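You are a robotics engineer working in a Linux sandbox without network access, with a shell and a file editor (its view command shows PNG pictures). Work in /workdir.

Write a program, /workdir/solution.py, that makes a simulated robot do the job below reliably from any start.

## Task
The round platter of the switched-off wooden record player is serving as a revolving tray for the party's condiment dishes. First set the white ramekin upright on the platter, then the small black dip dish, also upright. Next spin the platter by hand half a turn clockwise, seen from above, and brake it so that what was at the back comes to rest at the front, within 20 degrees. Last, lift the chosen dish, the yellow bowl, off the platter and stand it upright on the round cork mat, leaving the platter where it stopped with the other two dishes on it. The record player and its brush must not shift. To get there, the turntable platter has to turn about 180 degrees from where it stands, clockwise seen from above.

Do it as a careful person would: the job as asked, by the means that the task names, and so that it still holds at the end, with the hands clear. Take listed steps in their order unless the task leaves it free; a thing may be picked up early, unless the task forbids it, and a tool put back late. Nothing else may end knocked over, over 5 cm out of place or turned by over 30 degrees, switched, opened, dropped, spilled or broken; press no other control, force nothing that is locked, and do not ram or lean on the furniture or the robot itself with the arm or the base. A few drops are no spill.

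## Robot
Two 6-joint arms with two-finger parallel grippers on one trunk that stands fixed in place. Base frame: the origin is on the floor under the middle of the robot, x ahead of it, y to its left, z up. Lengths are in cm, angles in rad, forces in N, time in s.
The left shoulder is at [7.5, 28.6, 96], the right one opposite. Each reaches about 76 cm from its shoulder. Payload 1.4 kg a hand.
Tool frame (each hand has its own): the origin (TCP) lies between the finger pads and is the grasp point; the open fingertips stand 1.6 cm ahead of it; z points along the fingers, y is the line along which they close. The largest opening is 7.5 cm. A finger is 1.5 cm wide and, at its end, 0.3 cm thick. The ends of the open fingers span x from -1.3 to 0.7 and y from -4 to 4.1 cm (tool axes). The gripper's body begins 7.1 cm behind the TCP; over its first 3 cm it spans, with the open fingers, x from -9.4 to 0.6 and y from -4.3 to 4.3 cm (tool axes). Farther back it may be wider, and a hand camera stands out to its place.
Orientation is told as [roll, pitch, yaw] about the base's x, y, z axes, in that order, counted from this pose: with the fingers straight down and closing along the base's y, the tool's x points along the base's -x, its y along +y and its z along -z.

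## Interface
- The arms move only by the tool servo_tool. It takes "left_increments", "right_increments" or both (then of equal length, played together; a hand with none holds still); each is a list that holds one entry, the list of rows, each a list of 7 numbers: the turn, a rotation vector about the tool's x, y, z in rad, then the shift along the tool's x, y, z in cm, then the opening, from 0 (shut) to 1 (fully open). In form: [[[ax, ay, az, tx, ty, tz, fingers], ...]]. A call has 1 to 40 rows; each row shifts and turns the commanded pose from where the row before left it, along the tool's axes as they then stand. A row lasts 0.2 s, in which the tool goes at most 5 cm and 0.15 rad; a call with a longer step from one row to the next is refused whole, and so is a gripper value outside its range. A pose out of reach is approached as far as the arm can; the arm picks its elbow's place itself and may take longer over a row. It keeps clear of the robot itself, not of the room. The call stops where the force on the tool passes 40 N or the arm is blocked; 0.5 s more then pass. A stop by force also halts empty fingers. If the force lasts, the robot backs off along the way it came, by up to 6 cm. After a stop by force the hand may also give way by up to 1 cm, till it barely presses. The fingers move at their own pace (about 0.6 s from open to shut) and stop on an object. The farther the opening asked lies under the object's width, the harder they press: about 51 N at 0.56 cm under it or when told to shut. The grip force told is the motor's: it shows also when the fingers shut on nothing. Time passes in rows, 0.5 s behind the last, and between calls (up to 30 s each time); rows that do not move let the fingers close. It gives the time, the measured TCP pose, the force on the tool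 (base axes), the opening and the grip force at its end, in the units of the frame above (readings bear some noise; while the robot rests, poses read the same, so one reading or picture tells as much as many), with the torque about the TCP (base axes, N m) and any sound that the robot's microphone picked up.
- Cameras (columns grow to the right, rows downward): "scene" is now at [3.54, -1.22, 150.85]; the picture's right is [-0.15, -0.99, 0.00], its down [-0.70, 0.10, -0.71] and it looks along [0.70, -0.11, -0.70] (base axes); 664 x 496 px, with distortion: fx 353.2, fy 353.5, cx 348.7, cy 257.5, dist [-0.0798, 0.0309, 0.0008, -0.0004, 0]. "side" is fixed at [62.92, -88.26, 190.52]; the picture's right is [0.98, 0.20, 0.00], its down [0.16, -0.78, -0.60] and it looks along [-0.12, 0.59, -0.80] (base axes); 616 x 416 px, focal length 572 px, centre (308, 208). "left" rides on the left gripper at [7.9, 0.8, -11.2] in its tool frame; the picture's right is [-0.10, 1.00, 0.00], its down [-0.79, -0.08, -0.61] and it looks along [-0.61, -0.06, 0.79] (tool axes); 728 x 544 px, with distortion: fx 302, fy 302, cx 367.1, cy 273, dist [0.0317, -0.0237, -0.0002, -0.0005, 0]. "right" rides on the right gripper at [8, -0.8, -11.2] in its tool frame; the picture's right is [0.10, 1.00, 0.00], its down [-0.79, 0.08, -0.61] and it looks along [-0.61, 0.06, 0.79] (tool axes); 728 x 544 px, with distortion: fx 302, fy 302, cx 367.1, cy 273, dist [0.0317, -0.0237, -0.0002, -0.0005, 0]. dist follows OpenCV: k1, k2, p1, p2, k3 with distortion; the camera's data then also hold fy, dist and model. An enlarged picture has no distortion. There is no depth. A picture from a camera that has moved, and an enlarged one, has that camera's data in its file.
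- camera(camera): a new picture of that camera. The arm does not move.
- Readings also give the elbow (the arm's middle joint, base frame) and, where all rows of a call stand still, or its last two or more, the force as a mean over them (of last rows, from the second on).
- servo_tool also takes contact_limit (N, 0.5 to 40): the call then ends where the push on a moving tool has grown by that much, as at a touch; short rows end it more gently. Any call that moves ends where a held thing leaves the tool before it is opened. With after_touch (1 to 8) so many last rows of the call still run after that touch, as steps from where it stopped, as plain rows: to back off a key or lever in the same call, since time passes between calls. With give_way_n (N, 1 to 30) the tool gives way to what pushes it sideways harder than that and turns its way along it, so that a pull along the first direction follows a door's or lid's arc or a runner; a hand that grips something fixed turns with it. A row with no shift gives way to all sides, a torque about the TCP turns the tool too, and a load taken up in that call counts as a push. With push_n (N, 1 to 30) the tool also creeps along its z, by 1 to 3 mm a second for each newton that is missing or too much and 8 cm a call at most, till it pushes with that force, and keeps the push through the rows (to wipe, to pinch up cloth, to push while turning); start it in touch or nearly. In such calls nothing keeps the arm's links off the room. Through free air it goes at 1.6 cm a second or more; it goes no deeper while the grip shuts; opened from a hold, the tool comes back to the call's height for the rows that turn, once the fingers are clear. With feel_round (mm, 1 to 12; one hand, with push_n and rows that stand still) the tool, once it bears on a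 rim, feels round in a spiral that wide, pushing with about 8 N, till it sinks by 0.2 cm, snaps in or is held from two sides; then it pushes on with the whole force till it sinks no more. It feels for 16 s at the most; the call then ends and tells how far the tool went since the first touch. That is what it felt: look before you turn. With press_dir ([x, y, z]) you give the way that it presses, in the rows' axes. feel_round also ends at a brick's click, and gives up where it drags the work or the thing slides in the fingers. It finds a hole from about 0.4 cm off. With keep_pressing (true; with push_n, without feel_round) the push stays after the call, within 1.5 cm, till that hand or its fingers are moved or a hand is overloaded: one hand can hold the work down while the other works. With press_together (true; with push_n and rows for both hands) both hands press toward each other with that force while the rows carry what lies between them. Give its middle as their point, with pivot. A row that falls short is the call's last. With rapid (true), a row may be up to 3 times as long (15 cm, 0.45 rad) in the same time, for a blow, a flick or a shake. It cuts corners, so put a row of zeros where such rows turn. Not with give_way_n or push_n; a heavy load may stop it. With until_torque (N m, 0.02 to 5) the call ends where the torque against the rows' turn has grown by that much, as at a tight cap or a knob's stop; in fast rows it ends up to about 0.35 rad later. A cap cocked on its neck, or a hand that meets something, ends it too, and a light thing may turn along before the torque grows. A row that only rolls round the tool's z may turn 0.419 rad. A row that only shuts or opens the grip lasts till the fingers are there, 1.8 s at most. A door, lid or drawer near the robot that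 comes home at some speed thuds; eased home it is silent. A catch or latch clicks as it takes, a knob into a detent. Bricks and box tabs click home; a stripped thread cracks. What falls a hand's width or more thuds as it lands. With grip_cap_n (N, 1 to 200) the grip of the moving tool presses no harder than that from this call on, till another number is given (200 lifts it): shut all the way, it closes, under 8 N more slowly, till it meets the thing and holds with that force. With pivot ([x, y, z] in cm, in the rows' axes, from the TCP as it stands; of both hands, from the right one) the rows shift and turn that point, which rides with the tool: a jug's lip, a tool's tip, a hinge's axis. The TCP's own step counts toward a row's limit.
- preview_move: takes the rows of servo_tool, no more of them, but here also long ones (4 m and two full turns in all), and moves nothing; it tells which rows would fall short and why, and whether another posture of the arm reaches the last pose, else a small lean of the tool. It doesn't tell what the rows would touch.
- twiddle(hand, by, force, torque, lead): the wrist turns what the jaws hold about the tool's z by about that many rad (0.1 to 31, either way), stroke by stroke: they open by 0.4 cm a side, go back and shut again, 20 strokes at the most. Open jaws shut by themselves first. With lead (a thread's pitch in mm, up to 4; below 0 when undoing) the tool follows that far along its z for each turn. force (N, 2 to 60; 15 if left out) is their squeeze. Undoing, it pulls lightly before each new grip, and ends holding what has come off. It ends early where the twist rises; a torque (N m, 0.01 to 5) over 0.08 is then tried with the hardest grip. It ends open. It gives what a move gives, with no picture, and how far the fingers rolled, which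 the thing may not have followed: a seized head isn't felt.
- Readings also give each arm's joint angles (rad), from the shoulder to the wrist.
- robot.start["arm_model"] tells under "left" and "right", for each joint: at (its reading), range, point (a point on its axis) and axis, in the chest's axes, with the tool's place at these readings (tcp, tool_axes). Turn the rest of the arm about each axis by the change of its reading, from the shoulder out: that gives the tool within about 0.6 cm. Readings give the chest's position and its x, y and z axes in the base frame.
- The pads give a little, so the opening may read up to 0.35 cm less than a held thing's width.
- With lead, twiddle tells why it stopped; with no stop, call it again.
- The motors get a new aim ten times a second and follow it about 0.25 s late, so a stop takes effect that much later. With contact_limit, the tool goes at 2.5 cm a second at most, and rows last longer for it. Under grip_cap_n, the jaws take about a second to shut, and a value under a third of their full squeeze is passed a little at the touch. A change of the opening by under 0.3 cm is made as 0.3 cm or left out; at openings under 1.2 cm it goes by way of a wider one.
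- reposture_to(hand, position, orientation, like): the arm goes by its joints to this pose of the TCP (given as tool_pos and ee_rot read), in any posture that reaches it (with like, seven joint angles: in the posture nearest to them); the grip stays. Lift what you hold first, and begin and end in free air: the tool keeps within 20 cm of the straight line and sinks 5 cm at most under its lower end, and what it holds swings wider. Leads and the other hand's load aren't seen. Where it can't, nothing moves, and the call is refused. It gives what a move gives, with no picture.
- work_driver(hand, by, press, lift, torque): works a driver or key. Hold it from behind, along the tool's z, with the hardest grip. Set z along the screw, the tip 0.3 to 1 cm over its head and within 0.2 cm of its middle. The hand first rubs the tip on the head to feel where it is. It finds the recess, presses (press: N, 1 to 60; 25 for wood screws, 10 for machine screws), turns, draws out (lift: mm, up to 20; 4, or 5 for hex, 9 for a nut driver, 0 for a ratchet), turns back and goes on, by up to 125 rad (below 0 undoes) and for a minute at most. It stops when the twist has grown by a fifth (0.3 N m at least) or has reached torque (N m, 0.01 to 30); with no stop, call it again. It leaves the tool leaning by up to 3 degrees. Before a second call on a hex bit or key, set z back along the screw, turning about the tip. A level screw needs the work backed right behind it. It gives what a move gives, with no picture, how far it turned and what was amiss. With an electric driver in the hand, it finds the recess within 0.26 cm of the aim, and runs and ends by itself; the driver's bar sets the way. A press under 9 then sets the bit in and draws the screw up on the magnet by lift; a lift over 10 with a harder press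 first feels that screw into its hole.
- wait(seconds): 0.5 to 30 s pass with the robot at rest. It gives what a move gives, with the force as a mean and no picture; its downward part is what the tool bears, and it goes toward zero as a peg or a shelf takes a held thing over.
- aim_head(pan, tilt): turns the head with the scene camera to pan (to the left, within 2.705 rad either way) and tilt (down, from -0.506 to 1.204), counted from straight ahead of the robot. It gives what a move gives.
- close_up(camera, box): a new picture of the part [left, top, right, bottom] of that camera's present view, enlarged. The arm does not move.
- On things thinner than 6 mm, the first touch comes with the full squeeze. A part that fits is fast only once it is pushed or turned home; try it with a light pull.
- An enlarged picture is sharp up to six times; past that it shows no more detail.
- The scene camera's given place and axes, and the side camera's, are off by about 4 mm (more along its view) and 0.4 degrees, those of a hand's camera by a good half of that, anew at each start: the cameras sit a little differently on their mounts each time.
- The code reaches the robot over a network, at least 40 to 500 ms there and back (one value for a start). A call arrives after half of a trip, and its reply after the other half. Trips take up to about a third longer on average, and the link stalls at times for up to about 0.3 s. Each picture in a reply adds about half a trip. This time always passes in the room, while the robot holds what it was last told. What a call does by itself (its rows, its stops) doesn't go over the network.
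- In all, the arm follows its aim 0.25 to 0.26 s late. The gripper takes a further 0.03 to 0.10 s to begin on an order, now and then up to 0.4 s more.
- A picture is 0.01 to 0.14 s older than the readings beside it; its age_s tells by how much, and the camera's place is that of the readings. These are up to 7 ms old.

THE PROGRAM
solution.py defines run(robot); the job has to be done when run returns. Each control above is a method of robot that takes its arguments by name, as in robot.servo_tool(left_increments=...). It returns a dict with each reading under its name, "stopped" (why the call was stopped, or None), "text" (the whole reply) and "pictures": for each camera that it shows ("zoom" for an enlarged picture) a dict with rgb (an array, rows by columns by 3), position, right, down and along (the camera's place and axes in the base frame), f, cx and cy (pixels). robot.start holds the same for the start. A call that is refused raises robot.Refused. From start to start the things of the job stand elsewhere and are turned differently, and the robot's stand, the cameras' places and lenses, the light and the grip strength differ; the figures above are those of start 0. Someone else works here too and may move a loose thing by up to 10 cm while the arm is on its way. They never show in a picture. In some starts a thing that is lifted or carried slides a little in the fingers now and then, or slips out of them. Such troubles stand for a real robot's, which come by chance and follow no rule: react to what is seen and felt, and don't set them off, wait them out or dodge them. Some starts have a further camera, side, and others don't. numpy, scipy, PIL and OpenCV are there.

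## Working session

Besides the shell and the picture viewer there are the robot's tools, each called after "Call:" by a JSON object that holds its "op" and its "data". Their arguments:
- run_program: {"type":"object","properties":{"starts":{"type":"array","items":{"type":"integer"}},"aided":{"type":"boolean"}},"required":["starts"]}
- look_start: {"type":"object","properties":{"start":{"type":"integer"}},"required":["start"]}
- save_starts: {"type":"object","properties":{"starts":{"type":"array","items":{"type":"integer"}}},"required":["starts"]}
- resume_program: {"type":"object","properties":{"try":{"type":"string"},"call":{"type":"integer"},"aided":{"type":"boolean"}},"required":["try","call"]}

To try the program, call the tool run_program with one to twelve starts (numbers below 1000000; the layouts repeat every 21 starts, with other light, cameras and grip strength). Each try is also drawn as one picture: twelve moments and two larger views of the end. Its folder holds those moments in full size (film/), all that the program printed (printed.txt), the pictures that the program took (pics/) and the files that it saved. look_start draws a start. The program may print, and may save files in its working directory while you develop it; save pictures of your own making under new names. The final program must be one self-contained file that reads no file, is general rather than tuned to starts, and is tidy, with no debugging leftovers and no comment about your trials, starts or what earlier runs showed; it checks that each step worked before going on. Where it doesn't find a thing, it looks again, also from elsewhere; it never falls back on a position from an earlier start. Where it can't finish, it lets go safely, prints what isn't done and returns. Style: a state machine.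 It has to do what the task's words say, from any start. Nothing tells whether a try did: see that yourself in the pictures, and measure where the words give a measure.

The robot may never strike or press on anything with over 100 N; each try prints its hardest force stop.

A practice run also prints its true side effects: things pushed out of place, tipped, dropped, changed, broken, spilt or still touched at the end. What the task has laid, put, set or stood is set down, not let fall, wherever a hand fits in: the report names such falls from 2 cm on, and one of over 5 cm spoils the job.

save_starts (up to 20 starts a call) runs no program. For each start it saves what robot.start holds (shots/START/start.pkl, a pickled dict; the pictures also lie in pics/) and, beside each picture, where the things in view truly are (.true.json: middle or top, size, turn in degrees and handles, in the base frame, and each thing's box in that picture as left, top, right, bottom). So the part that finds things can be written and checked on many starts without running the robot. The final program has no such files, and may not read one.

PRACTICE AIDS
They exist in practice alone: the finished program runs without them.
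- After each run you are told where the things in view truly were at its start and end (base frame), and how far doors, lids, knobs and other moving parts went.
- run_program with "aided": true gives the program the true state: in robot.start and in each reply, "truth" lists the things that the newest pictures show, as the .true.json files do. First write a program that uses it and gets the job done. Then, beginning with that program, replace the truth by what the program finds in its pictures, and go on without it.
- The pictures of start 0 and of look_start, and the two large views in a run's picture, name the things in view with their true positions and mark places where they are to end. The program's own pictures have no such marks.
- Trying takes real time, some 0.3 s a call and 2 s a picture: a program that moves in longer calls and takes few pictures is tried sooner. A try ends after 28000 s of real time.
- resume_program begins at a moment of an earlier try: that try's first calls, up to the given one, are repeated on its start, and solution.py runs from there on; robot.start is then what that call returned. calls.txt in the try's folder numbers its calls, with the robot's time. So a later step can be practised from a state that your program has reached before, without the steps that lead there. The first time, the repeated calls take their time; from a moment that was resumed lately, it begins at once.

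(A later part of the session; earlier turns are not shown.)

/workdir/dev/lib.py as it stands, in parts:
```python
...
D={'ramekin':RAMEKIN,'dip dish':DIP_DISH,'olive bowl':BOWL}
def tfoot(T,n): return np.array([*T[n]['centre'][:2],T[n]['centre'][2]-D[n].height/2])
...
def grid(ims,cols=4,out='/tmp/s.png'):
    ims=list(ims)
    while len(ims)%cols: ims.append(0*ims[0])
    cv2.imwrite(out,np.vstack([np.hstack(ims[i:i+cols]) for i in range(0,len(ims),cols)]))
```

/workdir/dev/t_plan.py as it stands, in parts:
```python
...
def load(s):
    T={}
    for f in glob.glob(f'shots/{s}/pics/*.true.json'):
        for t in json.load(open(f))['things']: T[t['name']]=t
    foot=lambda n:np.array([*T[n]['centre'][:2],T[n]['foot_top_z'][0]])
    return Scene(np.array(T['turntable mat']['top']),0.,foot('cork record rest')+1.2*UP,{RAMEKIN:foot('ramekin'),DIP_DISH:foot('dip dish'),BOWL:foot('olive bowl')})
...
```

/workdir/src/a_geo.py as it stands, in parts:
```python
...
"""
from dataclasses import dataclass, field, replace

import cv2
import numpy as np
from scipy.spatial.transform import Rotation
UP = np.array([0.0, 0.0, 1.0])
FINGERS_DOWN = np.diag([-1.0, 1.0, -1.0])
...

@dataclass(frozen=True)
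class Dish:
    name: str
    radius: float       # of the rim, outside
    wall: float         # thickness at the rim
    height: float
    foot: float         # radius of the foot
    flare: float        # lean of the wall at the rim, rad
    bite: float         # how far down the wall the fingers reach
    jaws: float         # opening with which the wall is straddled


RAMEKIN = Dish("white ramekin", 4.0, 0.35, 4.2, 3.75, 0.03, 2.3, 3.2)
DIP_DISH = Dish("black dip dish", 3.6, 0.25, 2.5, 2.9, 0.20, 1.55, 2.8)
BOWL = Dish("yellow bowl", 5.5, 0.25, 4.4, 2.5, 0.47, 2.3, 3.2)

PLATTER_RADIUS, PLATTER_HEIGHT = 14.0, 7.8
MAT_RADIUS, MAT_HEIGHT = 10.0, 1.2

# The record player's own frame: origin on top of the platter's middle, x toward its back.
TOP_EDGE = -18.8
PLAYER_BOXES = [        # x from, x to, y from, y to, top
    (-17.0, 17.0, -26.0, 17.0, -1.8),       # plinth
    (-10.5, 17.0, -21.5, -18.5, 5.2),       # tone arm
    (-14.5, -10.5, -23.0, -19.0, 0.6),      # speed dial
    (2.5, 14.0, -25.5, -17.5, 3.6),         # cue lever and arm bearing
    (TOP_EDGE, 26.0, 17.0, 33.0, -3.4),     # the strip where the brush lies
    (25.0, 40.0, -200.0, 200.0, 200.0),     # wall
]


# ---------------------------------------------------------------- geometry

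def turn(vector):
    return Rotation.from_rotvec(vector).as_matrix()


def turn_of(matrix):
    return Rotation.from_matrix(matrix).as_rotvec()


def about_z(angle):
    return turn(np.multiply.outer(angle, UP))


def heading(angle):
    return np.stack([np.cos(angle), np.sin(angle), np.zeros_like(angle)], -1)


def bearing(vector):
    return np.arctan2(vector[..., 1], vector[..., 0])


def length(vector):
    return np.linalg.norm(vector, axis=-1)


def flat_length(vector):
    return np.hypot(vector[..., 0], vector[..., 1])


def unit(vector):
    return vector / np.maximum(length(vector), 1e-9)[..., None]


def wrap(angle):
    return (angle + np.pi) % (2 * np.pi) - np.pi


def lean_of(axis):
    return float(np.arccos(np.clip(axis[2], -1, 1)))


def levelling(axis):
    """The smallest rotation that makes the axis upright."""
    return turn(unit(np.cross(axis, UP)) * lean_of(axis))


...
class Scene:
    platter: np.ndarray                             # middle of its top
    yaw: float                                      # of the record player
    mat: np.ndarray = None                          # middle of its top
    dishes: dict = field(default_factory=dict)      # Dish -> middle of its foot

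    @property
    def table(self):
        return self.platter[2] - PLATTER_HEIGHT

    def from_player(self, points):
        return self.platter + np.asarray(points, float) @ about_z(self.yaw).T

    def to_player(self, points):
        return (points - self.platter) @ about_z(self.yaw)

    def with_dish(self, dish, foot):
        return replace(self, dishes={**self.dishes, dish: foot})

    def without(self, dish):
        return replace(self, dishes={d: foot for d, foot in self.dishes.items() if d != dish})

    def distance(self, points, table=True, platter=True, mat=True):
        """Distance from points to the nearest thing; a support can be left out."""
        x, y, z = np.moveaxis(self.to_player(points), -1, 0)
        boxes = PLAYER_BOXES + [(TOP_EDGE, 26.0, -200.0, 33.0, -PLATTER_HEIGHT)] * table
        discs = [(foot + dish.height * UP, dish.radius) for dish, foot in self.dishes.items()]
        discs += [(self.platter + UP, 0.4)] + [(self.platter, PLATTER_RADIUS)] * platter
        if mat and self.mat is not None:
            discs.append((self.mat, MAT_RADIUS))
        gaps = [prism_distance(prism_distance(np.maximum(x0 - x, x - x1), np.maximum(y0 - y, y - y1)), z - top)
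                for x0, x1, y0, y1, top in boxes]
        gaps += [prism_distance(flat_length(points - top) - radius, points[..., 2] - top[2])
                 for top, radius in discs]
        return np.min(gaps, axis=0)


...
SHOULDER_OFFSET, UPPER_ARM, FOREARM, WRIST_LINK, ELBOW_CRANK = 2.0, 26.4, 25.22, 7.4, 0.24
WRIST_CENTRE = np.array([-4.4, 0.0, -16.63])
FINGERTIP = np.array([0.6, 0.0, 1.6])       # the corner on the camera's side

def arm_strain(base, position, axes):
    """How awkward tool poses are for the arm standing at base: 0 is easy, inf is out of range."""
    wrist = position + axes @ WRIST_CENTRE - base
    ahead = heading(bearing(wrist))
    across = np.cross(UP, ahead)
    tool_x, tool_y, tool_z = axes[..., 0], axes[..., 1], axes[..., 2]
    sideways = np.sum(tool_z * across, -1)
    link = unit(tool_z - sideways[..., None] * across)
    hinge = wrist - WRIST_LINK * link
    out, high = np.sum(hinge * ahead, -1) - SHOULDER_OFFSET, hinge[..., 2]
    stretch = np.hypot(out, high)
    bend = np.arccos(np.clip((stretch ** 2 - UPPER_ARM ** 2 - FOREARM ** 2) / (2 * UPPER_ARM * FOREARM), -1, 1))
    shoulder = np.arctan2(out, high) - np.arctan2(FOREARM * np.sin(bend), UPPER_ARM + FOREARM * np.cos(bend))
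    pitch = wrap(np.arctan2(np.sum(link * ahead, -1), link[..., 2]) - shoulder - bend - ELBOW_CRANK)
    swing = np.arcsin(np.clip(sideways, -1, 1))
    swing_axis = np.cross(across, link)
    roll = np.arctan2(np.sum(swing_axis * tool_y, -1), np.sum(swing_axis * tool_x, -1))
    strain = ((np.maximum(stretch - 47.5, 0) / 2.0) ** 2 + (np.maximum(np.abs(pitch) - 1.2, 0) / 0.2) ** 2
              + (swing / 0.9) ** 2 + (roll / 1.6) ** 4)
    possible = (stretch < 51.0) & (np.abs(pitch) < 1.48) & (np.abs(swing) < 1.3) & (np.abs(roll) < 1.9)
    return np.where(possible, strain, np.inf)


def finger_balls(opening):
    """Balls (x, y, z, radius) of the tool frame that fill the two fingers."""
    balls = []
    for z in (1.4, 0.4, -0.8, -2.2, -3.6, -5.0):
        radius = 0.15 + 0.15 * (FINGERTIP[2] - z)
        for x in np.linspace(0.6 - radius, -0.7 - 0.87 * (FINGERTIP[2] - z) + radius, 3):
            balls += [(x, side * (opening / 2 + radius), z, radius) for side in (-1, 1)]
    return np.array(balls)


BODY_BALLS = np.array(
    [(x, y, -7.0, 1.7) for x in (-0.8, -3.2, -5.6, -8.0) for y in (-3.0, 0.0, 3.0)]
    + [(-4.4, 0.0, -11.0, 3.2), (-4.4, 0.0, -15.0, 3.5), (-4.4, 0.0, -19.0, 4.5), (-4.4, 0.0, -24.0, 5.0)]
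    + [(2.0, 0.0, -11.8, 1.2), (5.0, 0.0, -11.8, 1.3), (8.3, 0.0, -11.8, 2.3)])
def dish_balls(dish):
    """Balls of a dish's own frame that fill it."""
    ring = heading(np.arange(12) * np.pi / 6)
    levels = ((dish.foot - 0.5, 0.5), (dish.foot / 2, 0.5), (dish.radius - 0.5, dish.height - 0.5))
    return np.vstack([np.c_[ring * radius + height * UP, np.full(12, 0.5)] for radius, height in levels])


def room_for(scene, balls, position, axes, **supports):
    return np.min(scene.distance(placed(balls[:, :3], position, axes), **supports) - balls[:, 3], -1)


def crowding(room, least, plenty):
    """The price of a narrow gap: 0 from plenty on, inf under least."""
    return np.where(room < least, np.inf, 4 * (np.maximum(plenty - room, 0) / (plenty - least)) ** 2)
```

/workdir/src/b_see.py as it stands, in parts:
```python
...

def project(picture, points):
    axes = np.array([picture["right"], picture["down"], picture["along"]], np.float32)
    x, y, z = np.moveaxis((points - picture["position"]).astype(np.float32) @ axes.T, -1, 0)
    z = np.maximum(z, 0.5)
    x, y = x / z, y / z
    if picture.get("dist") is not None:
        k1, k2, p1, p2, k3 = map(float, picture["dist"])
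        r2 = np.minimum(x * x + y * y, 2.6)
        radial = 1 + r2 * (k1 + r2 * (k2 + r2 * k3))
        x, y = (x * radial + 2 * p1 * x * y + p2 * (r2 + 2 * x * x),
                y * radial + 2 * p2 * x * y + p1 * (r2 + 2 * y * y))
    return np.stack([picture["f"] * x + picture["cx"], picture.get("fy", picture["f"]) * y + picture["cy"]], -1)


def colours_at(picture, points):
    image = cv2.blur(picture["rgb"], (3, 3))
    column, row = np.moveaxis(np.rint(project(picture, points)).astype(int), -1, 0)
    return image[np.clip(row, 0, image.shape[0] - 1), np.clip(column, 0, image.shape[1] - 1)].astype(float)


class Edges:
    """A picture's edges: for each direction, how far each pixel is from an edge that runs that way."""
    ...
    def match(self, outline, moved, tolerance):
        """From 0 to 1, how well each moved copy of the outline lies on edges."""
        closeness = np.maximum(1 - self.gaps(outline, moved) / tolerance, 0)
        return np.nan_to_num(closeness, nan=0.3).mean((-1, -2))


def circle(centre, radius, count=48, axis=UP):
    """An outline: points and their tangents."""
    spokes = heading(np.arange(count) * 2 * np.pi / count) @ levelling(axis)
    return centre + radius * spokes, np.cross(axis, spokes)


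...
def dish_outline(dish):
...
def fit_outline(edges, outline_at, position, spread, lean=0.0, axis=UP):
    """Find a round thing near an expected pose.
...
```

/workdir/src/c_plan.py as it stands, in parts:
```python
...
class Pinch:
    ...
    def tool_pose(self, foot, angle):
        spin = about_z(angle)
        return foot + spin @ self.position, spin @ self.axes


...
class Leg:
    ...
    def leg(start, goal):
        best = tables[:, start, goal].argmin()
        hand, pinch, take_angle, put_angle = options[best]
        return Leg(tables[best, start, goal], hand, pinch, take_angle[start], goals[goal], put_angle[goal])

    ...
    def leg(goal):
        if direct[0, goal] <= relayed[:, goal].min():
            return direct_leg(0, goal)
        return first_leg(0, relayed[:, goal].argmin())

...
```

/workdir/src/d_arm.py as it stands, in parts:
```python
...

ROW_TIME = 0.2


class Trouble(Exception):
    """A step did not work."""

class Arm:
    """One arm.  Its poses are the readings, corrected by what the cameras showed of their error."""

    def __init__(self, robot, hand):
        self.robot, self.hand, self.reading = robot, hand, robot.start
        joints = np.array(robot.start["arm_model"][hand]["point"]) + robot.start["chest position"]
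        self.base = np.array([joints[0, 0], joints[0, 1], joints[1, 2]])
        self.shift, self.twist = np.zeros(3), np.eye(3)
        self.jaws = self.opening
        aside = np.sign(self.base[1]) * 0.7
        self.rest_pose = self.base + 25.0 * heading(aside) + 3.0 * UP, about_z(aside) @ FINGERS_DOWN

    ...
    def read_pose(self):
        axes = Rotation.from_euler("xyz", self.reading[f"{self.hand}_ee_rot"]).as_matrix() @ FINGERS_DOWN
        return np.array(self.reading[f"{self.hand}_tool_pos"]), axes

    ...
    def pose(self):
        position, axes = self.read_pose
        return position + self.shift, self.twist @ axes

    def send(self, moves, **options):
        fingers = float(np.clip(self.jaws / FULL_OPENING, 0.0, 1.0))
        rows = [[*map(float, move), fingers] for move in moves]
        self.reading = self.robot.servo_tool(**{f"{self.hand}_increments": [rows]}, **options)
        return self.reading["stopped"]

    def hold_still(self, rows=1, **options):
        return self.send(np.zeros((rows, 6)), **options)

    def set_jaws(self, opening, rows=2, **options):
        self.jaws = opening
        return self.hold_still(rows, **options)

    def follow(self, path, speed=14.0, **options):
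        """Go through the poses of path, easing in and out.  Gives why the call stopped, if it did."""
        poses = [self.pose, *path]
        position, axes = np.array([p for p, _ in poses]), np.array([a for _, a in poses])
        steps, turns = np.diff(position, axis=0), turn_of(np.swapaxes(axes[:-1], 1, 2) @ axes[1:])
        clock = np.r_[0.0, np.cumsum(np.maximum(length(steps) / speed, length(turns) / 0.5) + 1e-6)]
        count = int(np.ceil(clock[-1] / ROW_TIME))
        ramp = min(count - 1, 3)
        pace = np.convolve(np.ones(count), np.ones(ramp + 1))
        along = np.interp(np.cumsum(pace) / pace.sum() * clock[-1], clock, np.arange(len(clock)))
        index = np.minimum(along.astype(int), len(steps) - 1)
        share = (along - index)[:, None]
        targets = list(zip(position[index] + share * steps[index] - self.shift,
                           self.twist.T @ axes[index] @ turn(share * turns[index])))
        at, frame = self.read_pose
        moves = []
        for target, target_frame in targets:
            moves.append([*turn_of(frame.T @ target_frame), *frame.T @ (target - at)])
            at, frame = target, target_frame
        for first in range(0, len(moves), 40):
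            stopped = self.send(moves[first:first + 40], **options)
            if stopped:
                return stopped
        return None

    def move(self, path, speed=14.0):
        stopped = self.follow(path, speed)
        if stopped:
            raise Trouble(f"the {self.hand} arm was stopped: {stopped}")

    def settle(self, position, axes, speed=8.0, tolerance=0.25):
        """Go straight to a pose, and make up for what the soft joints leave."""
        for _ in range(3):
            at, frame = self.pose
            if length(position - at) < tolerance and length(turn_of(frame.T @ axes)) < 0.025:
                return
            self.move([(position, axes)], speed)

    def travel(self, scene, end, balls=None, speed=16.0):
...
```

View /tmp/s.png

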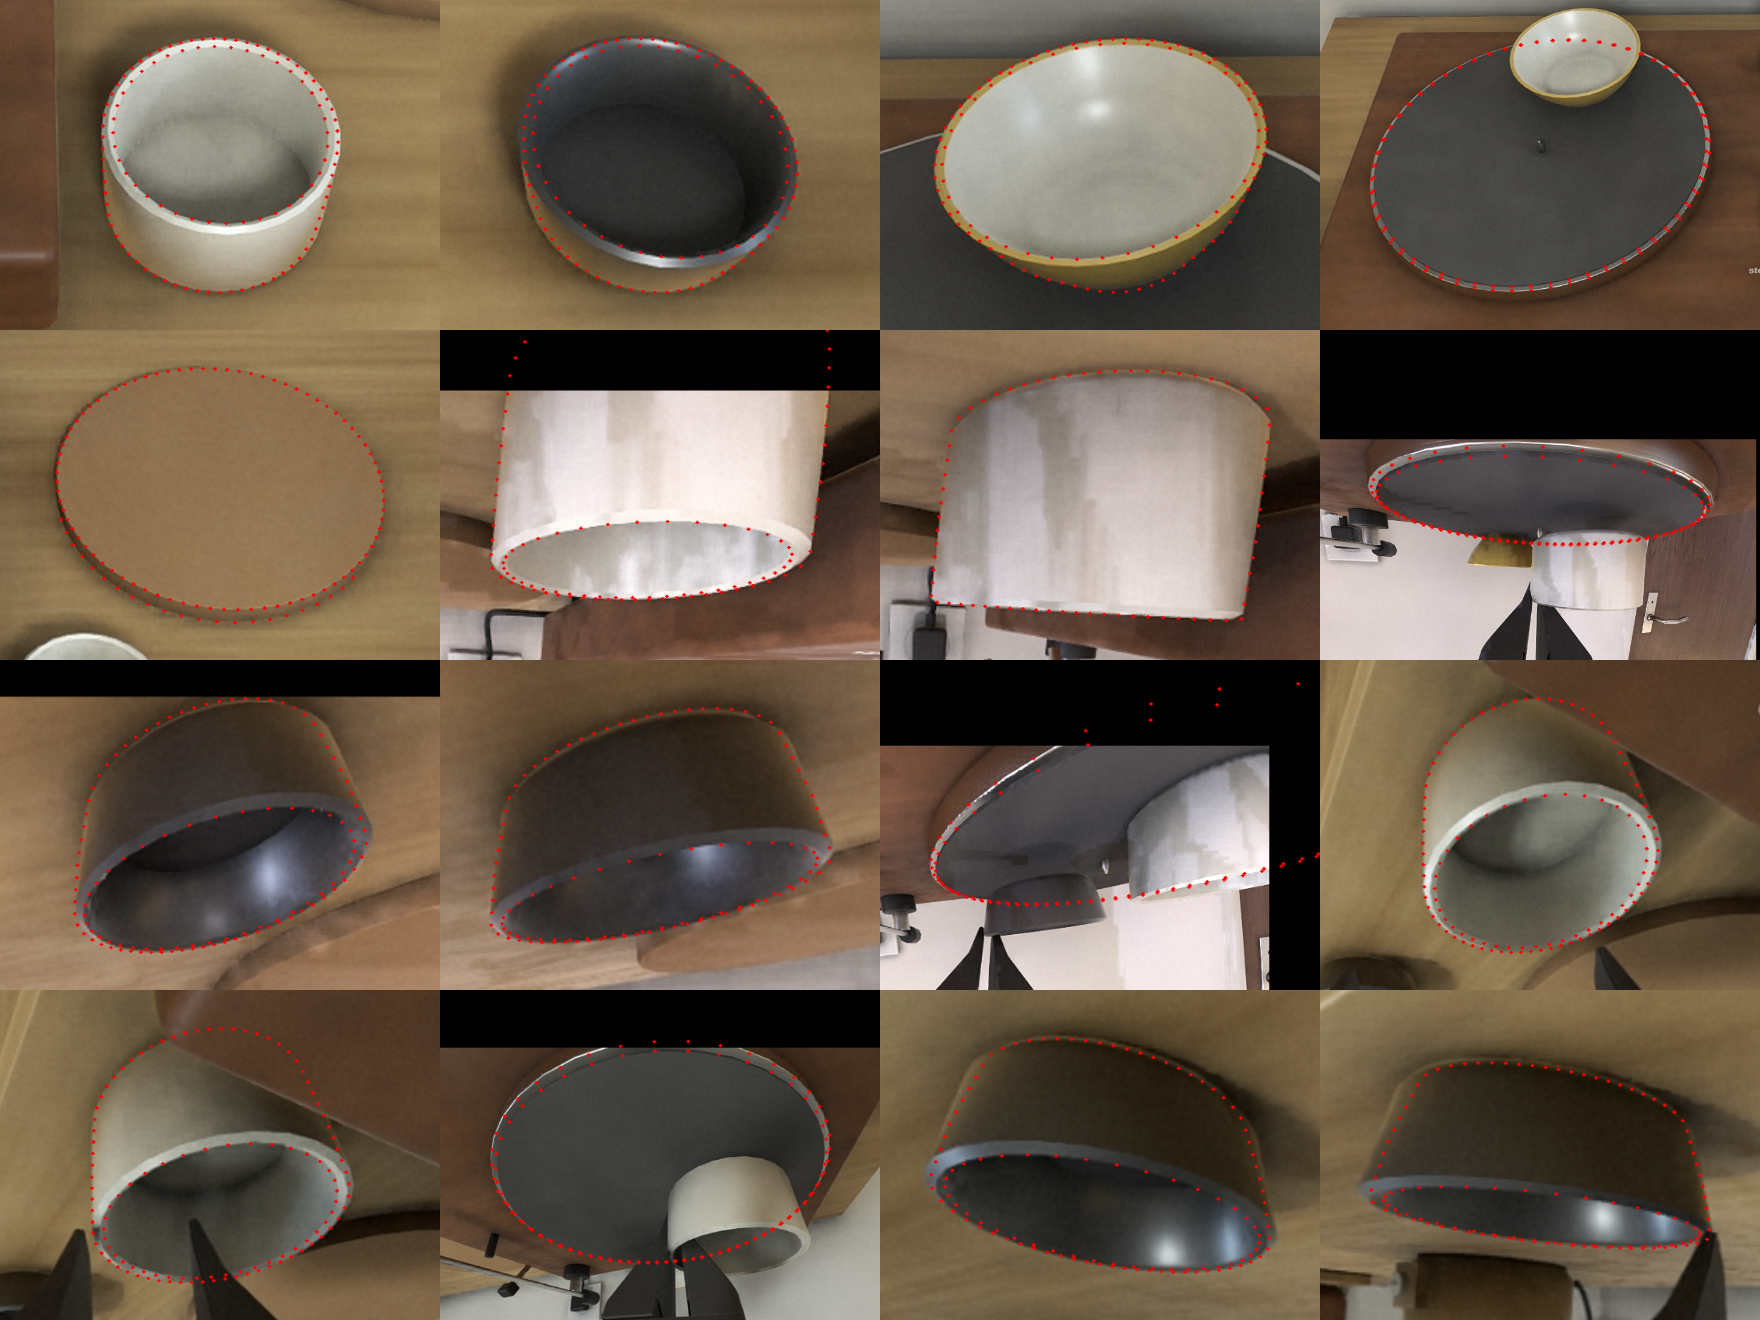

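```bash
cd /workdir; cat > dev/t_prof.py <<'E'
from lib import *
def side(pic,foot,axis,hw,H,s=45):
    v=foot-pic['position'];a=unit(np.cross(v,axis))
    Z,X=np.meshgrid(np.arange(H,-1,-1/s),np.arange(-hw,hw,1/s),indexing='ij')
    u=project(pic,foot+X[...,None]*a+Z[...,None]*axis).astype(np.float32)
    im=cv2.remap(pic['rgb'],u[...,0],u[...,1],cv2.INTER_CUBIC)[...,::-1].copy()
    for x in np.arange(-6,6.1,.5):
        for z in np.arange(0,5,.5): cv2.circle(im,(int((x+hw)*s),int((H-z)*s)),2 if x%1==0 and z%1==0 else 1,(0,0,255) if x==0 or z==0 else (0,255,0),-1)
    return im
O=pickle.load(open('runs/006_start4/out.pkl','rb'));ims=[]
for o in O:
    for tag,dn,n in(('in','ramekin','ramekin'),('in','dip dish','dip dish'),('lift','dip dish','dip dish'),('left','ramekin','olive bowl'),('over','ramekin','olive bowl'),('left','dip dish','olive bowl')):
        if o['tag']==tag and o['dish']==dn:
            r=fit_outline(Edges(o['hand']),dish_outline(D[n]),tfoot(o['truth'],n),1.2,.06);print(n,r.support)
            ims.append(side(o['hand'],r.position,r.axis,6.2,5.2))
grid(ims,3)
E
python3 dev/t_prof.py
```

```text
ramekin 0.8714285714285714
olive bowl 0.7142857142857143
olive bowl 0.7285714285714285
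dip dish 0.8857142857142857
dip dish 0.8714285714285714
olive bowl 0.6285714285714286
```

View /tmp/s.png

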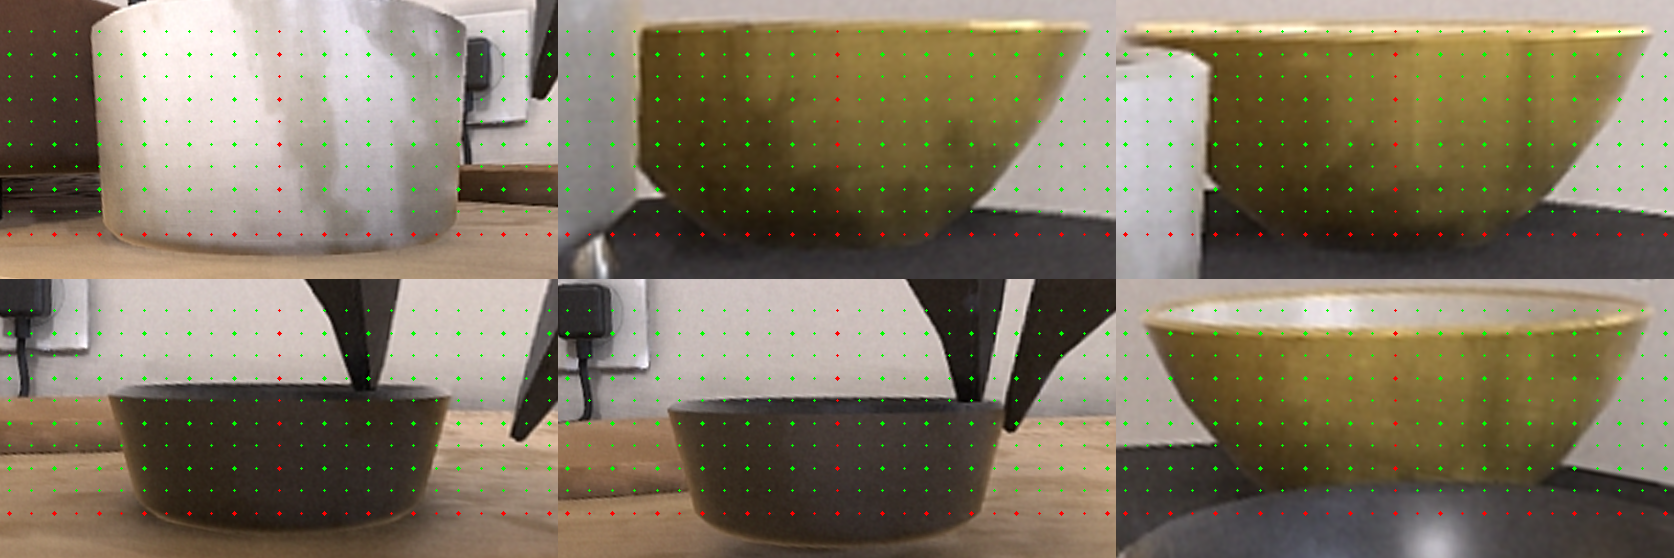

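```bash
cd /workdir; python3 - <<'E'
s=open('src/a_geo.py').read()
a=s.index('@dataclass(frozen=True)');b=s.index('PLATTER_RADIUS, PLATTER_HEIGHT')
s=s[:a]+'''@dataclass(frozen=True)
class Dish:
    name: str
    profile: tuple      # (radius, height) of its outside, from the foot to the rim
    wall: float         # thickness at the rim
    pale: bool          # whether its inside is white
    bite: float         # how far down the wall the fingers reach
    jaws: float         # opening with which the wall is straddled

    @property
    def foot(self):
        return self.profile[0][0]

    @property
    def radius(self):
        return self.profile[-1][0]

    @property
    def height(self):
        return self.profile[-1][1]

    @property
    def flare(self):
        return np.arctan2(*np.subtract(self.profile[-1], self.profile[-2]))


RAMEKIN = Dish("white ramekin", ((3.6, 0.0), (3.8, 0.3), (3.97, 4.2)), 0.35, True, 2.4, 3.2)
DIP_DISH = Dish("black dip dish", ((2.85, 0.0), (3.15, 0.3), (3.58, 2.5)), 0.28, False, 1.6, 2.8)
BOWL = Dish("yellow bowl", ((2.2, 0.0), (3.4, 1.0), (4.5, 2.4), (5.5, 4.4)), 0.27, True, 2.4, 3.0)
DISHES = (BOWL, RAMEKIN, DIP_DISH)

'''+s[b:]
a=s.index('def arm_strain');b=s.index('def finger_balls')
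s=s[:a]+'''class Posture:
    """How the arm that stands at base reaches one tool pose or many."""

    def __init__(self, base, position, axes):
        wrist = position + axes @ WRIST_CENTRE
        ahead = heading(bearing(wrist - base))
        self.across = np.cross(UP, ahead)
        tool_x, tool_y, tool_z = axes[..., 0], axes[..., 1], axes[..., 2]
        sideways = dot(tool_z, self.across)
        link = unit(tool_z - sideways[..., None] * self.across)
        shoulder, hinge = base + SHOULDER_OFFSET * ahead, wrist - WRIST_LINK * link
        self.stretch = length(hinge - shoulder)
        bend = np.arccos(np.clip((self.stretch ** 2 - UPPER_ARM ** 2 - FOREARM ** 2) / (2 * UPPER_ARM * FOREARM), -1, 1))
        raised = (np.arctan2(dot(hinge - shoulder, ahead), dot(hinge - shoulder, UP))
                  - np.arctan2(FOREARM * np.sin(bend), UPPER_ARM + FOREARM * np.cos(bend)))
        elbow = shoulder + UPPER_ARM * (np.sin(raised)[..., None] * ahead + np.cos(raised)[..., None] * UP)
        self.pitch = wrap(np.arctan2(dot(link, ahead), dot(link, UP)) - raised - bend - ELBOW_CRANK)
        self.swing = np.arcsin(np.clip(sideways, -1, 1))
        swing_axis = np.cross(self.across, link)
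        self.roll = np.arctan2(dot(swing_axis, tool_y), dot(swing_axis, tool_x))
        self.lifting_joints = np.stack([raised, bend, self.pitch], -1)
        self.lifting_pivots = np.stack([shoulder, elbow, hinge], -2)


def arm_strain(base, position, axes):
    """How awkward tool poses are for the arm: 0 is easy, inf is out of range."""
    posture = Posture(base, position, axes)
    stretch, pitch, swing, roll = posture.stretch, np.abs(posture.pitch), np.abs(posture.swing), np.abs(posture.roll)
    strain = ((np.maximum(stretch - 47.0, 0) / 2.0) ** 2 + (np.maximum(pitch - 1.2, 0) / 0.2) ** 2
              + (swing / 0.9) ** 2 + (roll / 1.6) ** 4)
    return np.where((stretch < 51.0) & (pitch < 1.48) & (swing < 1.3) & (roll < 1.9), strain, np.inf)


'''+s[b:]
s=s.replace('''def length(vector):''','''def dot(one, other):
    return np.sum(one * other, -1)


def length(vector):''',1)
s=s.replace('''    (-10.5, 17.0, -21.5, -18.5, 5.2),       # tone arm
    (-14.5, -10.5, -23.0, -19.0, 0.6),      # speed dial
    (2.5, 14.0, -25.5, -17.5, 3.6),         # cue lever and arm bearing
''','''    (-11.0, 17.5, -22.0, -18.0, 5.7),       # tone arm
    (-15.0, -10.0, -23.5, -18.5, 1.0),      # speed dial
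    (2.0, 14.5, -26.0, -17.0, 4.0),         # cue lever and arm bearing
''')
s=s.replace('''    def distance(self, points''','''    def turned(self, angle):
        """The scene with the platter turned by angle, counter-clockwise."""
        return replace(self, dishes={
            dish: self.platter + about_z(angle) @ (foot - self.platter) if self.on_platter(dish) else foot
            for dish, foot in self.dishes.items()})

    def on_platter(self, dish):
        return dish in self.dishes and flat_length(self.dishes[dish] - self.platter) < PLATTER_RADIUS - dish.foot + 0.3

    def on_mat(self, dish):
        return (dish in self.dishes and self.mat is not None
                and flat_length(self.dishes[dish] - self.mat) < MAT_RADIUS - dish.radius)

    def level_at(self, point):
        """The height of the surface on which a dish would stand there."""
        x, y, _ = self.to_player(point)
        x0, x1, y0, y1, top = PLINTH
        if np.hypot(x, y) < PLATTER_RADIUS:
            return self.platter[2]
        if x0 < x < x1 and y0 < y < y1:
            return self.platter[2] + top
        if self.mat is not None and flat_length(point - self.mat) < MAT_RADIUS:
            return self.mat[2]
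        return self.table

    def distance(self, points''')
s=s.replace('''PLAYER_BOXES = [        # x from, x to, y from, y to, top
    (-17.0, 17.0, -26.0, 17.0, -1.8),       # plinth
''','''PLINTH = (-17.0, 17.0, -26.0, 17.0, -1.8)   # x from, x to, y from, y to, top
PLAYER_BOXES = [
    PLINTH,
''')
open('src/a_geo.py','w').write(s)

s=open('src/b_see.py').read()
s=s[:s.index('def circle(')]+'''# An outline is a pair of arrays: points, and the tangents there.

def circle(radius, height, count):
    spokes = heading(np.arange(count) * 2 * np.pi / count)
    return radius * spokes + height * UP, np.cross(UP, spokes)


def polyline(corners, count, seen=None):
    """An outline through the corners, evenly spread in space or by where they are seen."""
    corners = np.asarray(corners, float)
    places = np.r_[0.0, np.cumsum(length(np.diff(corners if seen is None else seen, axis=0)))]
    along = np.interp((np.arange(count) + 0.5) / count * places[-1], places, np.arange(len(places)))
    index = along.astype(int)
    steps = corners[index + 1] - corners[index]
    return corners[index] + (along - index)[:, None] * steps, unit(steps)


def joined(*outlines):
    return tuple(np.concatenate(part) for part in zip(*outlines))


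def near_side(outline, eye):
    points, tangents = outline
    facing = dot(np.cross(tangents, UP), unit(eye - points)) > 0.2
    return points[facing], tangents[facing]


def posed(shape, position, axes=np.eye(3)):
    """A shape gives its outline for a place of the eye, both in its own frame; this sets it into another."""
    def outline(eye):
        points, tangents = shape((eye - position) @ axes)
        return position + points @ axes.T, tangents @ axes.T
    return outline


def dish_shape(dish):
    surface = np.concatenate([circle(radius, height, 72)[0] for radius, height in dish.profile])

    def outline(eye):
        rays = (surface - eye) @ levelling(unit(-eye)).T
        seen = (rays[:, :2] / rays[:, 2:]).astype(np.float32)
        hull = cv2.convexHull(seen, returnPoints=False).ravel()
        hull = np.r_[hull, hull[0]]
        silhouette = polyline(surface[hull], 70, seen[hull])
        if unit(eye - dish.height * UP)[2] < 0.12:
            return silhouette
        return joined(silhouette, circle(dish.radius - dish.wall, dish.height, 40),
                      near_side(circle(dish.radius, dish.height, 40), eye))
    return outline


def platter_shape(eye):
    return joined(circle(PLATTER_RADIUS - 0.25, 0.0, 60), circle(PLATTER_RADIUS, -0.2, 60))


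def mat_shape(eye):
    return joined(circle(MAT_RADIUS, 0.0, 80), near_side(circle(MAT_RADIUS, -MAT_HEIGHT, 60), eye))


def plinth_shape(eye):
    x0, x1, y0, y1, top = np.array(PLINTH) + [0.15, -0.15, 0.15, -0.15, -0.15]
    return polyline([(x0, y0, top), (x1, y0, top), (x1, y1, top), (x0, y1, top), (x0, y0, top)], 120)


def landmarks(scene, picture):
    """The shape of those round things of the scene that a hand's picture should show."""
    shapes = [posed(platter_shape, scene.platter), posed(lambda eye: polyline([0.2 * UP, 0.9 * UP], 6), scene.platter)]
    shapes += [posed(dish_shape(dish), foot) for dish, foot in scene.dishes.items()]
    if scene.mat is not None:
        shapes.append(posed(mat_shape, scene.mat))

    def outline(eye):
        points, tangents = joined(*(shape(eye) for shape in shapes))
        rays = points[:, None] + np.linspace(0.05, 0.9, 18)[:, None] * (eye - points)[:, None]
        shown = (scene.distance(rays).min(1) > -0.3) & in_picture(picture, points, 60) & (length(points - eye) < 45.0)
        return points[shown], tangents[shown]
    return outline


@dataclass
class Sighting:
    position: np.ndarray
    axes: np.ndarray
    support: float      # the share of the outline in the picture that lies on edges


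def fit_shape(edges, shape, position, spread, lean=0.0, swivel=0.0, axes=np.eye(3)):
    """Find a shape near an expected pose.

    spread (a number, or one for each of x, y, z), lean and swivel tell how far off that may be.
    Random poses are scored against the edges, and the best are varied ever more finely.
    """
    picture, chance = edges.picture, np.random.default_rng(0)
    scale = np.r_[np.broadcast_to(spread, 3), lean, lean, swivel]

    def pose_of(guess):
        return position + guess[:3] * scale[:3], axes @ turn(guess[3:] * scale[3:])

    def linearised(guess):
        centre, frame = pose_of(guess)
        outline = posed(shape, centre, frame)(picture["position"])
        motions = np.array([*(np.broadcast_to(way, outline[0].shape) for way in np.eye(3)),
                            *(np.cross(hinge, outline[0] - centre) for hinge in axes.T)])
        return outline, (motions * scale[:, None, None]).astype(np.float32)

    best = np.zeros(6)
    (points, tangents), motions = linearised(best)
    in_view = in_picture(picture, points)
    if in_view.sum() < 35:
        return Sighting(position, axes, 0.0)
    seen = project(picture, points)
    normals = unit(project(picture, points + 0.1 * tangents) - seen) @ [[0, 1], [-1, 0]]
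    effect = dot(project(picture, points + 0.1 * motions) - seen, normals)[:, in_view] / 0.1
    effect = effect @ effect.T / in_view.sum()
    guesses = chance.normal(size=(9000, 6)) * (scale > 0)
    for tolerance in [*np.geomspace(np.clip(np.sqrt(np.trace(effect)) / 3, 6.0, 18.0), 1.8, 7), 1.8]:
        outline, motions = linearised(best)
        moved = outline[0] + np.tensordot((guesses - best).astype(np.float32), motions, 1)
        score = edges.match(outline, moved, tolerance) - 0.004 * dot(guesses, guesses)
        parents = guesses[np.argsort(-score)[:int(7 * tolerance)]]
        best = parents[0]
        stride = np.linalg.cholesky(np.linalg.inv(effect / (0.3 * tolerance) ** 2 + 4 * np.eye(6)))
        noise = chance.normal(size=(1800, 6)) * chance.uniform(0.2, 1.3, (1800, 1)) @ stride.T * (scale > 0)
        guesses = np.vstack([parents, parents[chance.integers(len(parents), size=len(noise))] + noise])
    outline, _ = linearised(best)
    gaps = edges.gaps(outline, outline[0])[:, 0]
    return Sighting(*pose_of(best), np.sum(gaps < 1.6) / max(np.isfinite(gaps).sum(), 0.6 * len(gaps), 35))


def on_level(eye, point, height):
    """Where the ray from the eye through the point meets that height."""
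    return eye + (point - eye) * (height - eye[2]) / (point[2] - eye[2])


def level_grid(xs, ys, height):
    x, y = np.meshgrid(xs, ys, indexing="ij")
    return np.dstack([x, y, np.full(x.shape, height)])


def peaks(places, score, count, apart):
    found = []
    for _ in range(count):
        found.append(places[score.argmax()])
        score = np.where(flat_length(places - found[-1]) < apart, -np.inf, score)
    return found


def platter_candidates(picture):
    """Places where a dark grey disc of the platter's size lies in a ring of brown wood."""
    radius = flat_length(level_grid(np.arange(-18, 19), np.arange(-18, 19), 0.0))
    disc, ring = 1.0 * (radius < PLATTER_RADIUS - 0.5), 1.0 * (np.abs(radius - PLATTER_RADIUS - 2.0) < 1.3)
    places, scores = [], []
    for height in np.arange(62.0, 106.0, 2.0):
        grid = level_grid(np.arange(20.0, 115.0), np.arange(-85.0, 85.0), height)
        red, _, blue = np.moveaxis(np.log(colours_at(picture, grid) + 10.0), -1, 0)
        inside, around, light = (cv2.filter2D(image, -1, mask / mask.sum())
                                 for image, mask in ((red - blue, disc), (red - blue, ring), (red, disc)))
        places.append(grid.reshape(-1, 3))
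        scores.append((around - inside - np.maximum(light - np.median(red), 0)).ravel())
    return peaks(np.concatenate(places), np.concatenate(scores), 3, 15.0)


def coloured_like(picture, dish, feet):
    """Whether the dish's inside would have its colour if it stood there."""
    tops = feet[..., None, :] + dish.height * UP
    inside, around = (np.median(colours_at(picture, tops + circle(radius, 0.0, 9)[0]), -2) + 5.0
                      for radius in (0.65 * dish.radius, dish.radius + 2.0))
    usual = np.median(picture["rgb"][::8, ::8], (0, 1)) + 5.0
    if dish.pale:
        return (inside[..., 2] > 1.25 * usual[2]) & (inside[..., 1] > 0.85 * around[..., 1])
    return (inside[..., 0] < 1.25 * around[..., 0]) & (inside[..., 0] < 1.1 * usual[0])


def search(edges, shape, rim, places, plausible=None):
    """The best sighting of a round thing among places: first by its rim alone, then by its whole shape."""
    places = places[in_picture(edges.picture, places)]
    if plausible is not None:
        places = places[plausible(places)]
    if not len(places):
        return None
    score = edges.match((places.mean(0) + rim[0], rim[1]), places[:, None] + rim[0], 4.0)
    best = None
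    for place in peaks(places, score, 3, 2.0):
        sighting = fit_shape(edges, shape, place, 0.7, 0.04)
        if (plausible is None or plausible(sighting.position)) and (best is None or sighting.support > best.support):
            best = sighting
        if best is not None and best.support > SURE:
            break
    return best


class Eyes:
    """Finds the things with the head's camera, and with the side camera where that fails."""

    def __init__(self, robot):
        self.robot = robot
        self.views = {}

    def aim(self, pan, tilt):
        self.robot.aim_head(pan=float(pan), tilt=float(tilt))
        self.views.pop("scene", None)

    def view(self, camera):
        if camera not in self.views:
            self.views[camera] = self.robot.camera(camera=camera)["pictures"][camera]
        return self.views[camera]

    def close_up(self, camera, points):
        """The edges in an enlarged picture that takes in the points; None if they are out of view."""
        view = self.view(camera)
        seen = np.clip(project(view, points), 0, view["rgb"].shape[1::-1])
        low, high = np.floor(seen.min(0)), np.ceil(seen.max(0))
        if np.min(high - low) < 16:
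            return None
        return Edges(self.robot.close_up(camera=camera, box=[int(v) for v in (*low, *high)])["pictures"]["zoom"])

    def find_player(self, camera):
        for place in platter_candidates(self.view(camera)):
            edges = self.close_up(camera, place + circle(30.0, 0.0, 16)[0])
            if edges is None:
                continue
            eye = edges.picture["position"]
            platter = max((fit_shape(edges, platter_shape, on_level(eye, place, place[2] + rise), 1.5)
                           for rise in (-3.0, 0.0, 3.0)), key=lambda sighting: sighting.support)
            if platter.support > SEEN:
                plinth = fit_shape(edges, plinth_shape, platter.position, 0.15, swivel=0.3)
                return Scene(platter.position, bearing(plinth.axes[:, 0]))
        return None

    def find_things(self, camera, scene):
        """The scene with the mat and those dishes that this camera shows."""
        scene = Scene(scene.platter, scene.yaw)
        regions = []
        for xs, ys, height in (((-16, 14), (-24, 14), 0.0), ((-19, 22), (-72, -28), -PLATTER_HEIGHT)):
            places = scene.from_player(level_grid(np.arange(*xs, 0.35), np.arange(*ys, 0.35), height).reshape(-1, 3))
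            frame = scene.from_player(level_grid(np.add(xs, (-3, 8)), np.add(ys, (-4, 4)), height).reshape(-1, 3))
            edges = self.close_up(camera, frame)
            if edges is None:
                return scene
            regions.append((edges, places))
        edges, places = regions[-1]
        eye = edges.picture["position"]
        mat = search(edges, mat_shape, circle(MAT_RADIUS, 0.0, 60), places + MAT_HEIGHT * UP)
        if mat and mat.support > SEEN:
            scene.mat = on_level(eye, mat.position, scene.table + MAT_HEIGHT)
        for dish in DISHES:
            best = None
            for edges, places in regions:
                def plausible(feet):
                    apart = [flat_length(feet - foot) > other.radius for other, foot in scene.dishes.items()]
                    return np.all([coloured_like(edges.picture, dish, feet), *apart], axis=0)
                sighting = search(edges, dish_shape(dish), circle(dish.radius - 0.1, dish.height, 40), places, plausible)
                if sighting and sighting.support > (best.support if best else SEEN):
                    best = sighting
            if best:
                scene.dishes[dish] = self.footing(scene, eye, best.position)
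                scene.leans[dish] = best.axes[:, 2]
        return scene

    @staticmethod
    def footing(scene, eye, foot):
        """Distance is what a camera tells least well: slide the foot along its ray onto a surface."""
        for height in (scene.platter[2], scene.platter[2] + PLINTH[4], scene.table + MAT_HEIGHT, scene.table):
            place = on_level(eye, foot, height)
            if abs(scene.level_at(place) - height) < 0.01 and abs(foot[2] - height) < 3.5:
                return place
        return foot


'''
s=s.replace('''def colours_at(''','''def in_picture(picture, points, border=0):
    seen = project(picture, points)
    ahead = (points - picture["position"]) @ picture["along"] > 2.0
    return ahead & np.all((seen > -border) & (seen < np.add(picture["rgb"].shape[1::-1], border)), -1)


def colours_at(''')
s=s.replace('''def project(''','''SEEN, SURE = 0.45, 0.7      # shares of an outline that must lie on edges


def project(''',1)
open('src/b_see.py','w').write(s)
s=open('src/a_geo.py').read()
s=s.replace('''# Dish -> middle of its foot
''','''# Dish -> middle of its foot
    leans: dict = field(default_factory=dict)       # Dish -> its axis
''')
open('src/a_geo.py','w').write(s)

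s=open('src/c_plan.py').read()
s+='''def fingertip_pose(base, tip, slant, skew):
    """The tool pose that puts the corner of the shut fingers at tip, pointing away from the base."""
    axes = about_z(bearing(tip - base) + skew) @ turn([0.0, -slant, 0.0]) @ FINGERS_DOWN
    return tip - axes @ FINGERTIP, axes


@dataclass
class Stroke:
    """A fingertip on the platter takes it along an arc."""
    hand: str
    radius: float
    start: float
    sweep: float        # counter-clockwise
    slant: float
    skew: float

    def poses(self, scene, base):
        angles = self.start + np.linspace(0.0, self.sweep, 40)
        return list(zip(*fingertip_pose(base, scene.platter + self.radius * heading(angles), self.slant, self.skew)))


def plan_stroke(scene, bases, sweep):
    """The stroke that best trades the share of the sweep it does against narrow gaps and strain; or None."""
    steps = int(np.ceil(abs(sweep) / 0.2))
    turned = np.linspace(0.0, sweep, steps + 1)
    scenes = [scene.turned(angle) for angle in turned]
    left_over = np.abs(sweep - turned)
    unfinished = np.where(left_over > 1e-6, 2.0 + 1.5 * np.maximum(left_over - 1.0, 0), 0.0)
    unfinished[np.abs(turned) < min(0.5, abs(sweep)) - 1e-6] = np.inf
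    starts = np.radians(np.arange(0.0, 360.0, 6.0))
    best_cost, best = np.inf, None
    for (hand, base), radius, slant, skew in product(bases.items(), (7.5, 9.5, 11.5), (0.2, 0.45, 0.7), (-0.6, 0.0, 0.6)):
        cost = np.full((steps + 1, len(starts)), np.inf)
        alive = np.arange(len(starts))
        for step, angle in enumerate(turned):
            position, axes = fingertip_pose(base, scene.platter + radius * heading(starts[alive] + angle), slant, skew)
            cost[step, alive] = (
                arm_strain(base, position, axes)
                + crowding(room_for(scenes[step], finger_balls(0.0), position, axes, platter=False), 1.2, 2.0)
                + crowding(room_for(scenes[step], BODY_BALLS, position, axes), 1.5, 3.5))
            alive = alive[np.isfinite(cost[step, alive])]
            if not len(alive):
                break
        cost = np.maximum.accumulate(cost) + unfinished[:, None] + ((radius - 11.0) / 3.0) ** 2 + abs(slant - 0.35)
        step, start = np.unravel_index(cost.argmin(), cost.shape)
        if cost[step, start] < best_cost:
            best_cost, best = cost[step, start], Stroke(hand, radius, starts[start], turned[step], slant, skew)
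    return best


'''
s=s.replace('''crowding(room_for(scenes[step], finger_balls(0.0), position, axes, platter=False), 1.2, 2.0)''','''crowding(room_for(scenes[step], finger_balls(0.0), position, axes, platter=False, plinth=False), 1.2, 3.0)''')
open('src/c_plan.py','w').write(s)
s=open('src/a_geo.py').read()
s=s.replace('table=True, platter=True, mat=True)','table=True, plinth=True, platter=True, mat=True)')
s=s.replace('boxes = PLAYER_BOXES + [','boxes = PLAYER_BOXES + [PLINTH] * plinth + [').replace('''PLAYER_BOXES = [
    PLINTH,
''','''PLAYER_BOXES = [
''').replace('''field, replace
''','''field, replace
from enum import Enum, auto
from itertools import product
''')
open('src/a_geo.py','w').write(s)

s=open('src/d_arm.py').read()
a=s.index('    def follow(');b=s.index('    def move(')
s=s[:a]+'''    def follow(self, path, speed=14.0):
        """Go through the poses of path.  Gives why the call stopped, if it did.

        Friction leaves the lifting joints behind their command, so the command leads each by its
        slack in the direction in which it moves.
        """
        position, axes = timed([self.pose, *path], speed)
        position, axes = position - self.shift, self.twist.T @ axes
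        posture = Posture(self.base, position, axes)
        leads = [self.lead]
        for change in np.diff(posture.lifting_joints, axis=0):
            leads.append(np.clip(leads[-1] + np.clip(2.5 * change, -SLACK, SLACK), -SLACK, SLACK))
        extra = np.array(leads) - self.lead
        levers = np.sum(extra[..., None] * (position[:, None] - posture.lifting_pivots), 1)
        position = position + np.cross(posture.across, levers)
        axes = turn(posture.across * extra.sum(1, keepdims=True)) @ axes
        backward = np.swapaxes(axes[:-1], 1, 2)
        moves = np.c_[turn_of(backward @ axes[1:]), (backward @ np.diff(position, axis=0)[..., None])[..., 0]]
        for first in range(0, len(moves), 40):
            stopped = self.send(moves[first:first + 40])
            if stopped:
                self.lead = np.zeros(3)
                return stopped
        short = posture.lifting_joints[-1] - Posture(self.base, *self.read_pose).lifting_joints
        self.lead = np.clip(leads[-1] + short, -SLACK, SLACK)
        return None

'''+s[b:]
s=s.replace('''ROW_TIME = 0.2
''','''ROW_TIME, TURN_SPEED = 0.2, 0.5
SLACK = np.array([0.012, 0.007, 0.007])     # rad by which shoulder, elbow and wrist trail their command
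''').replace('''class Arm:''','''def timed(poses, speed):
    """The first pose, then one for each row along the poses, easing in and out."""
    position, axes = np.array([p for p, _ in poses]), np.array([a for _, a in poses])
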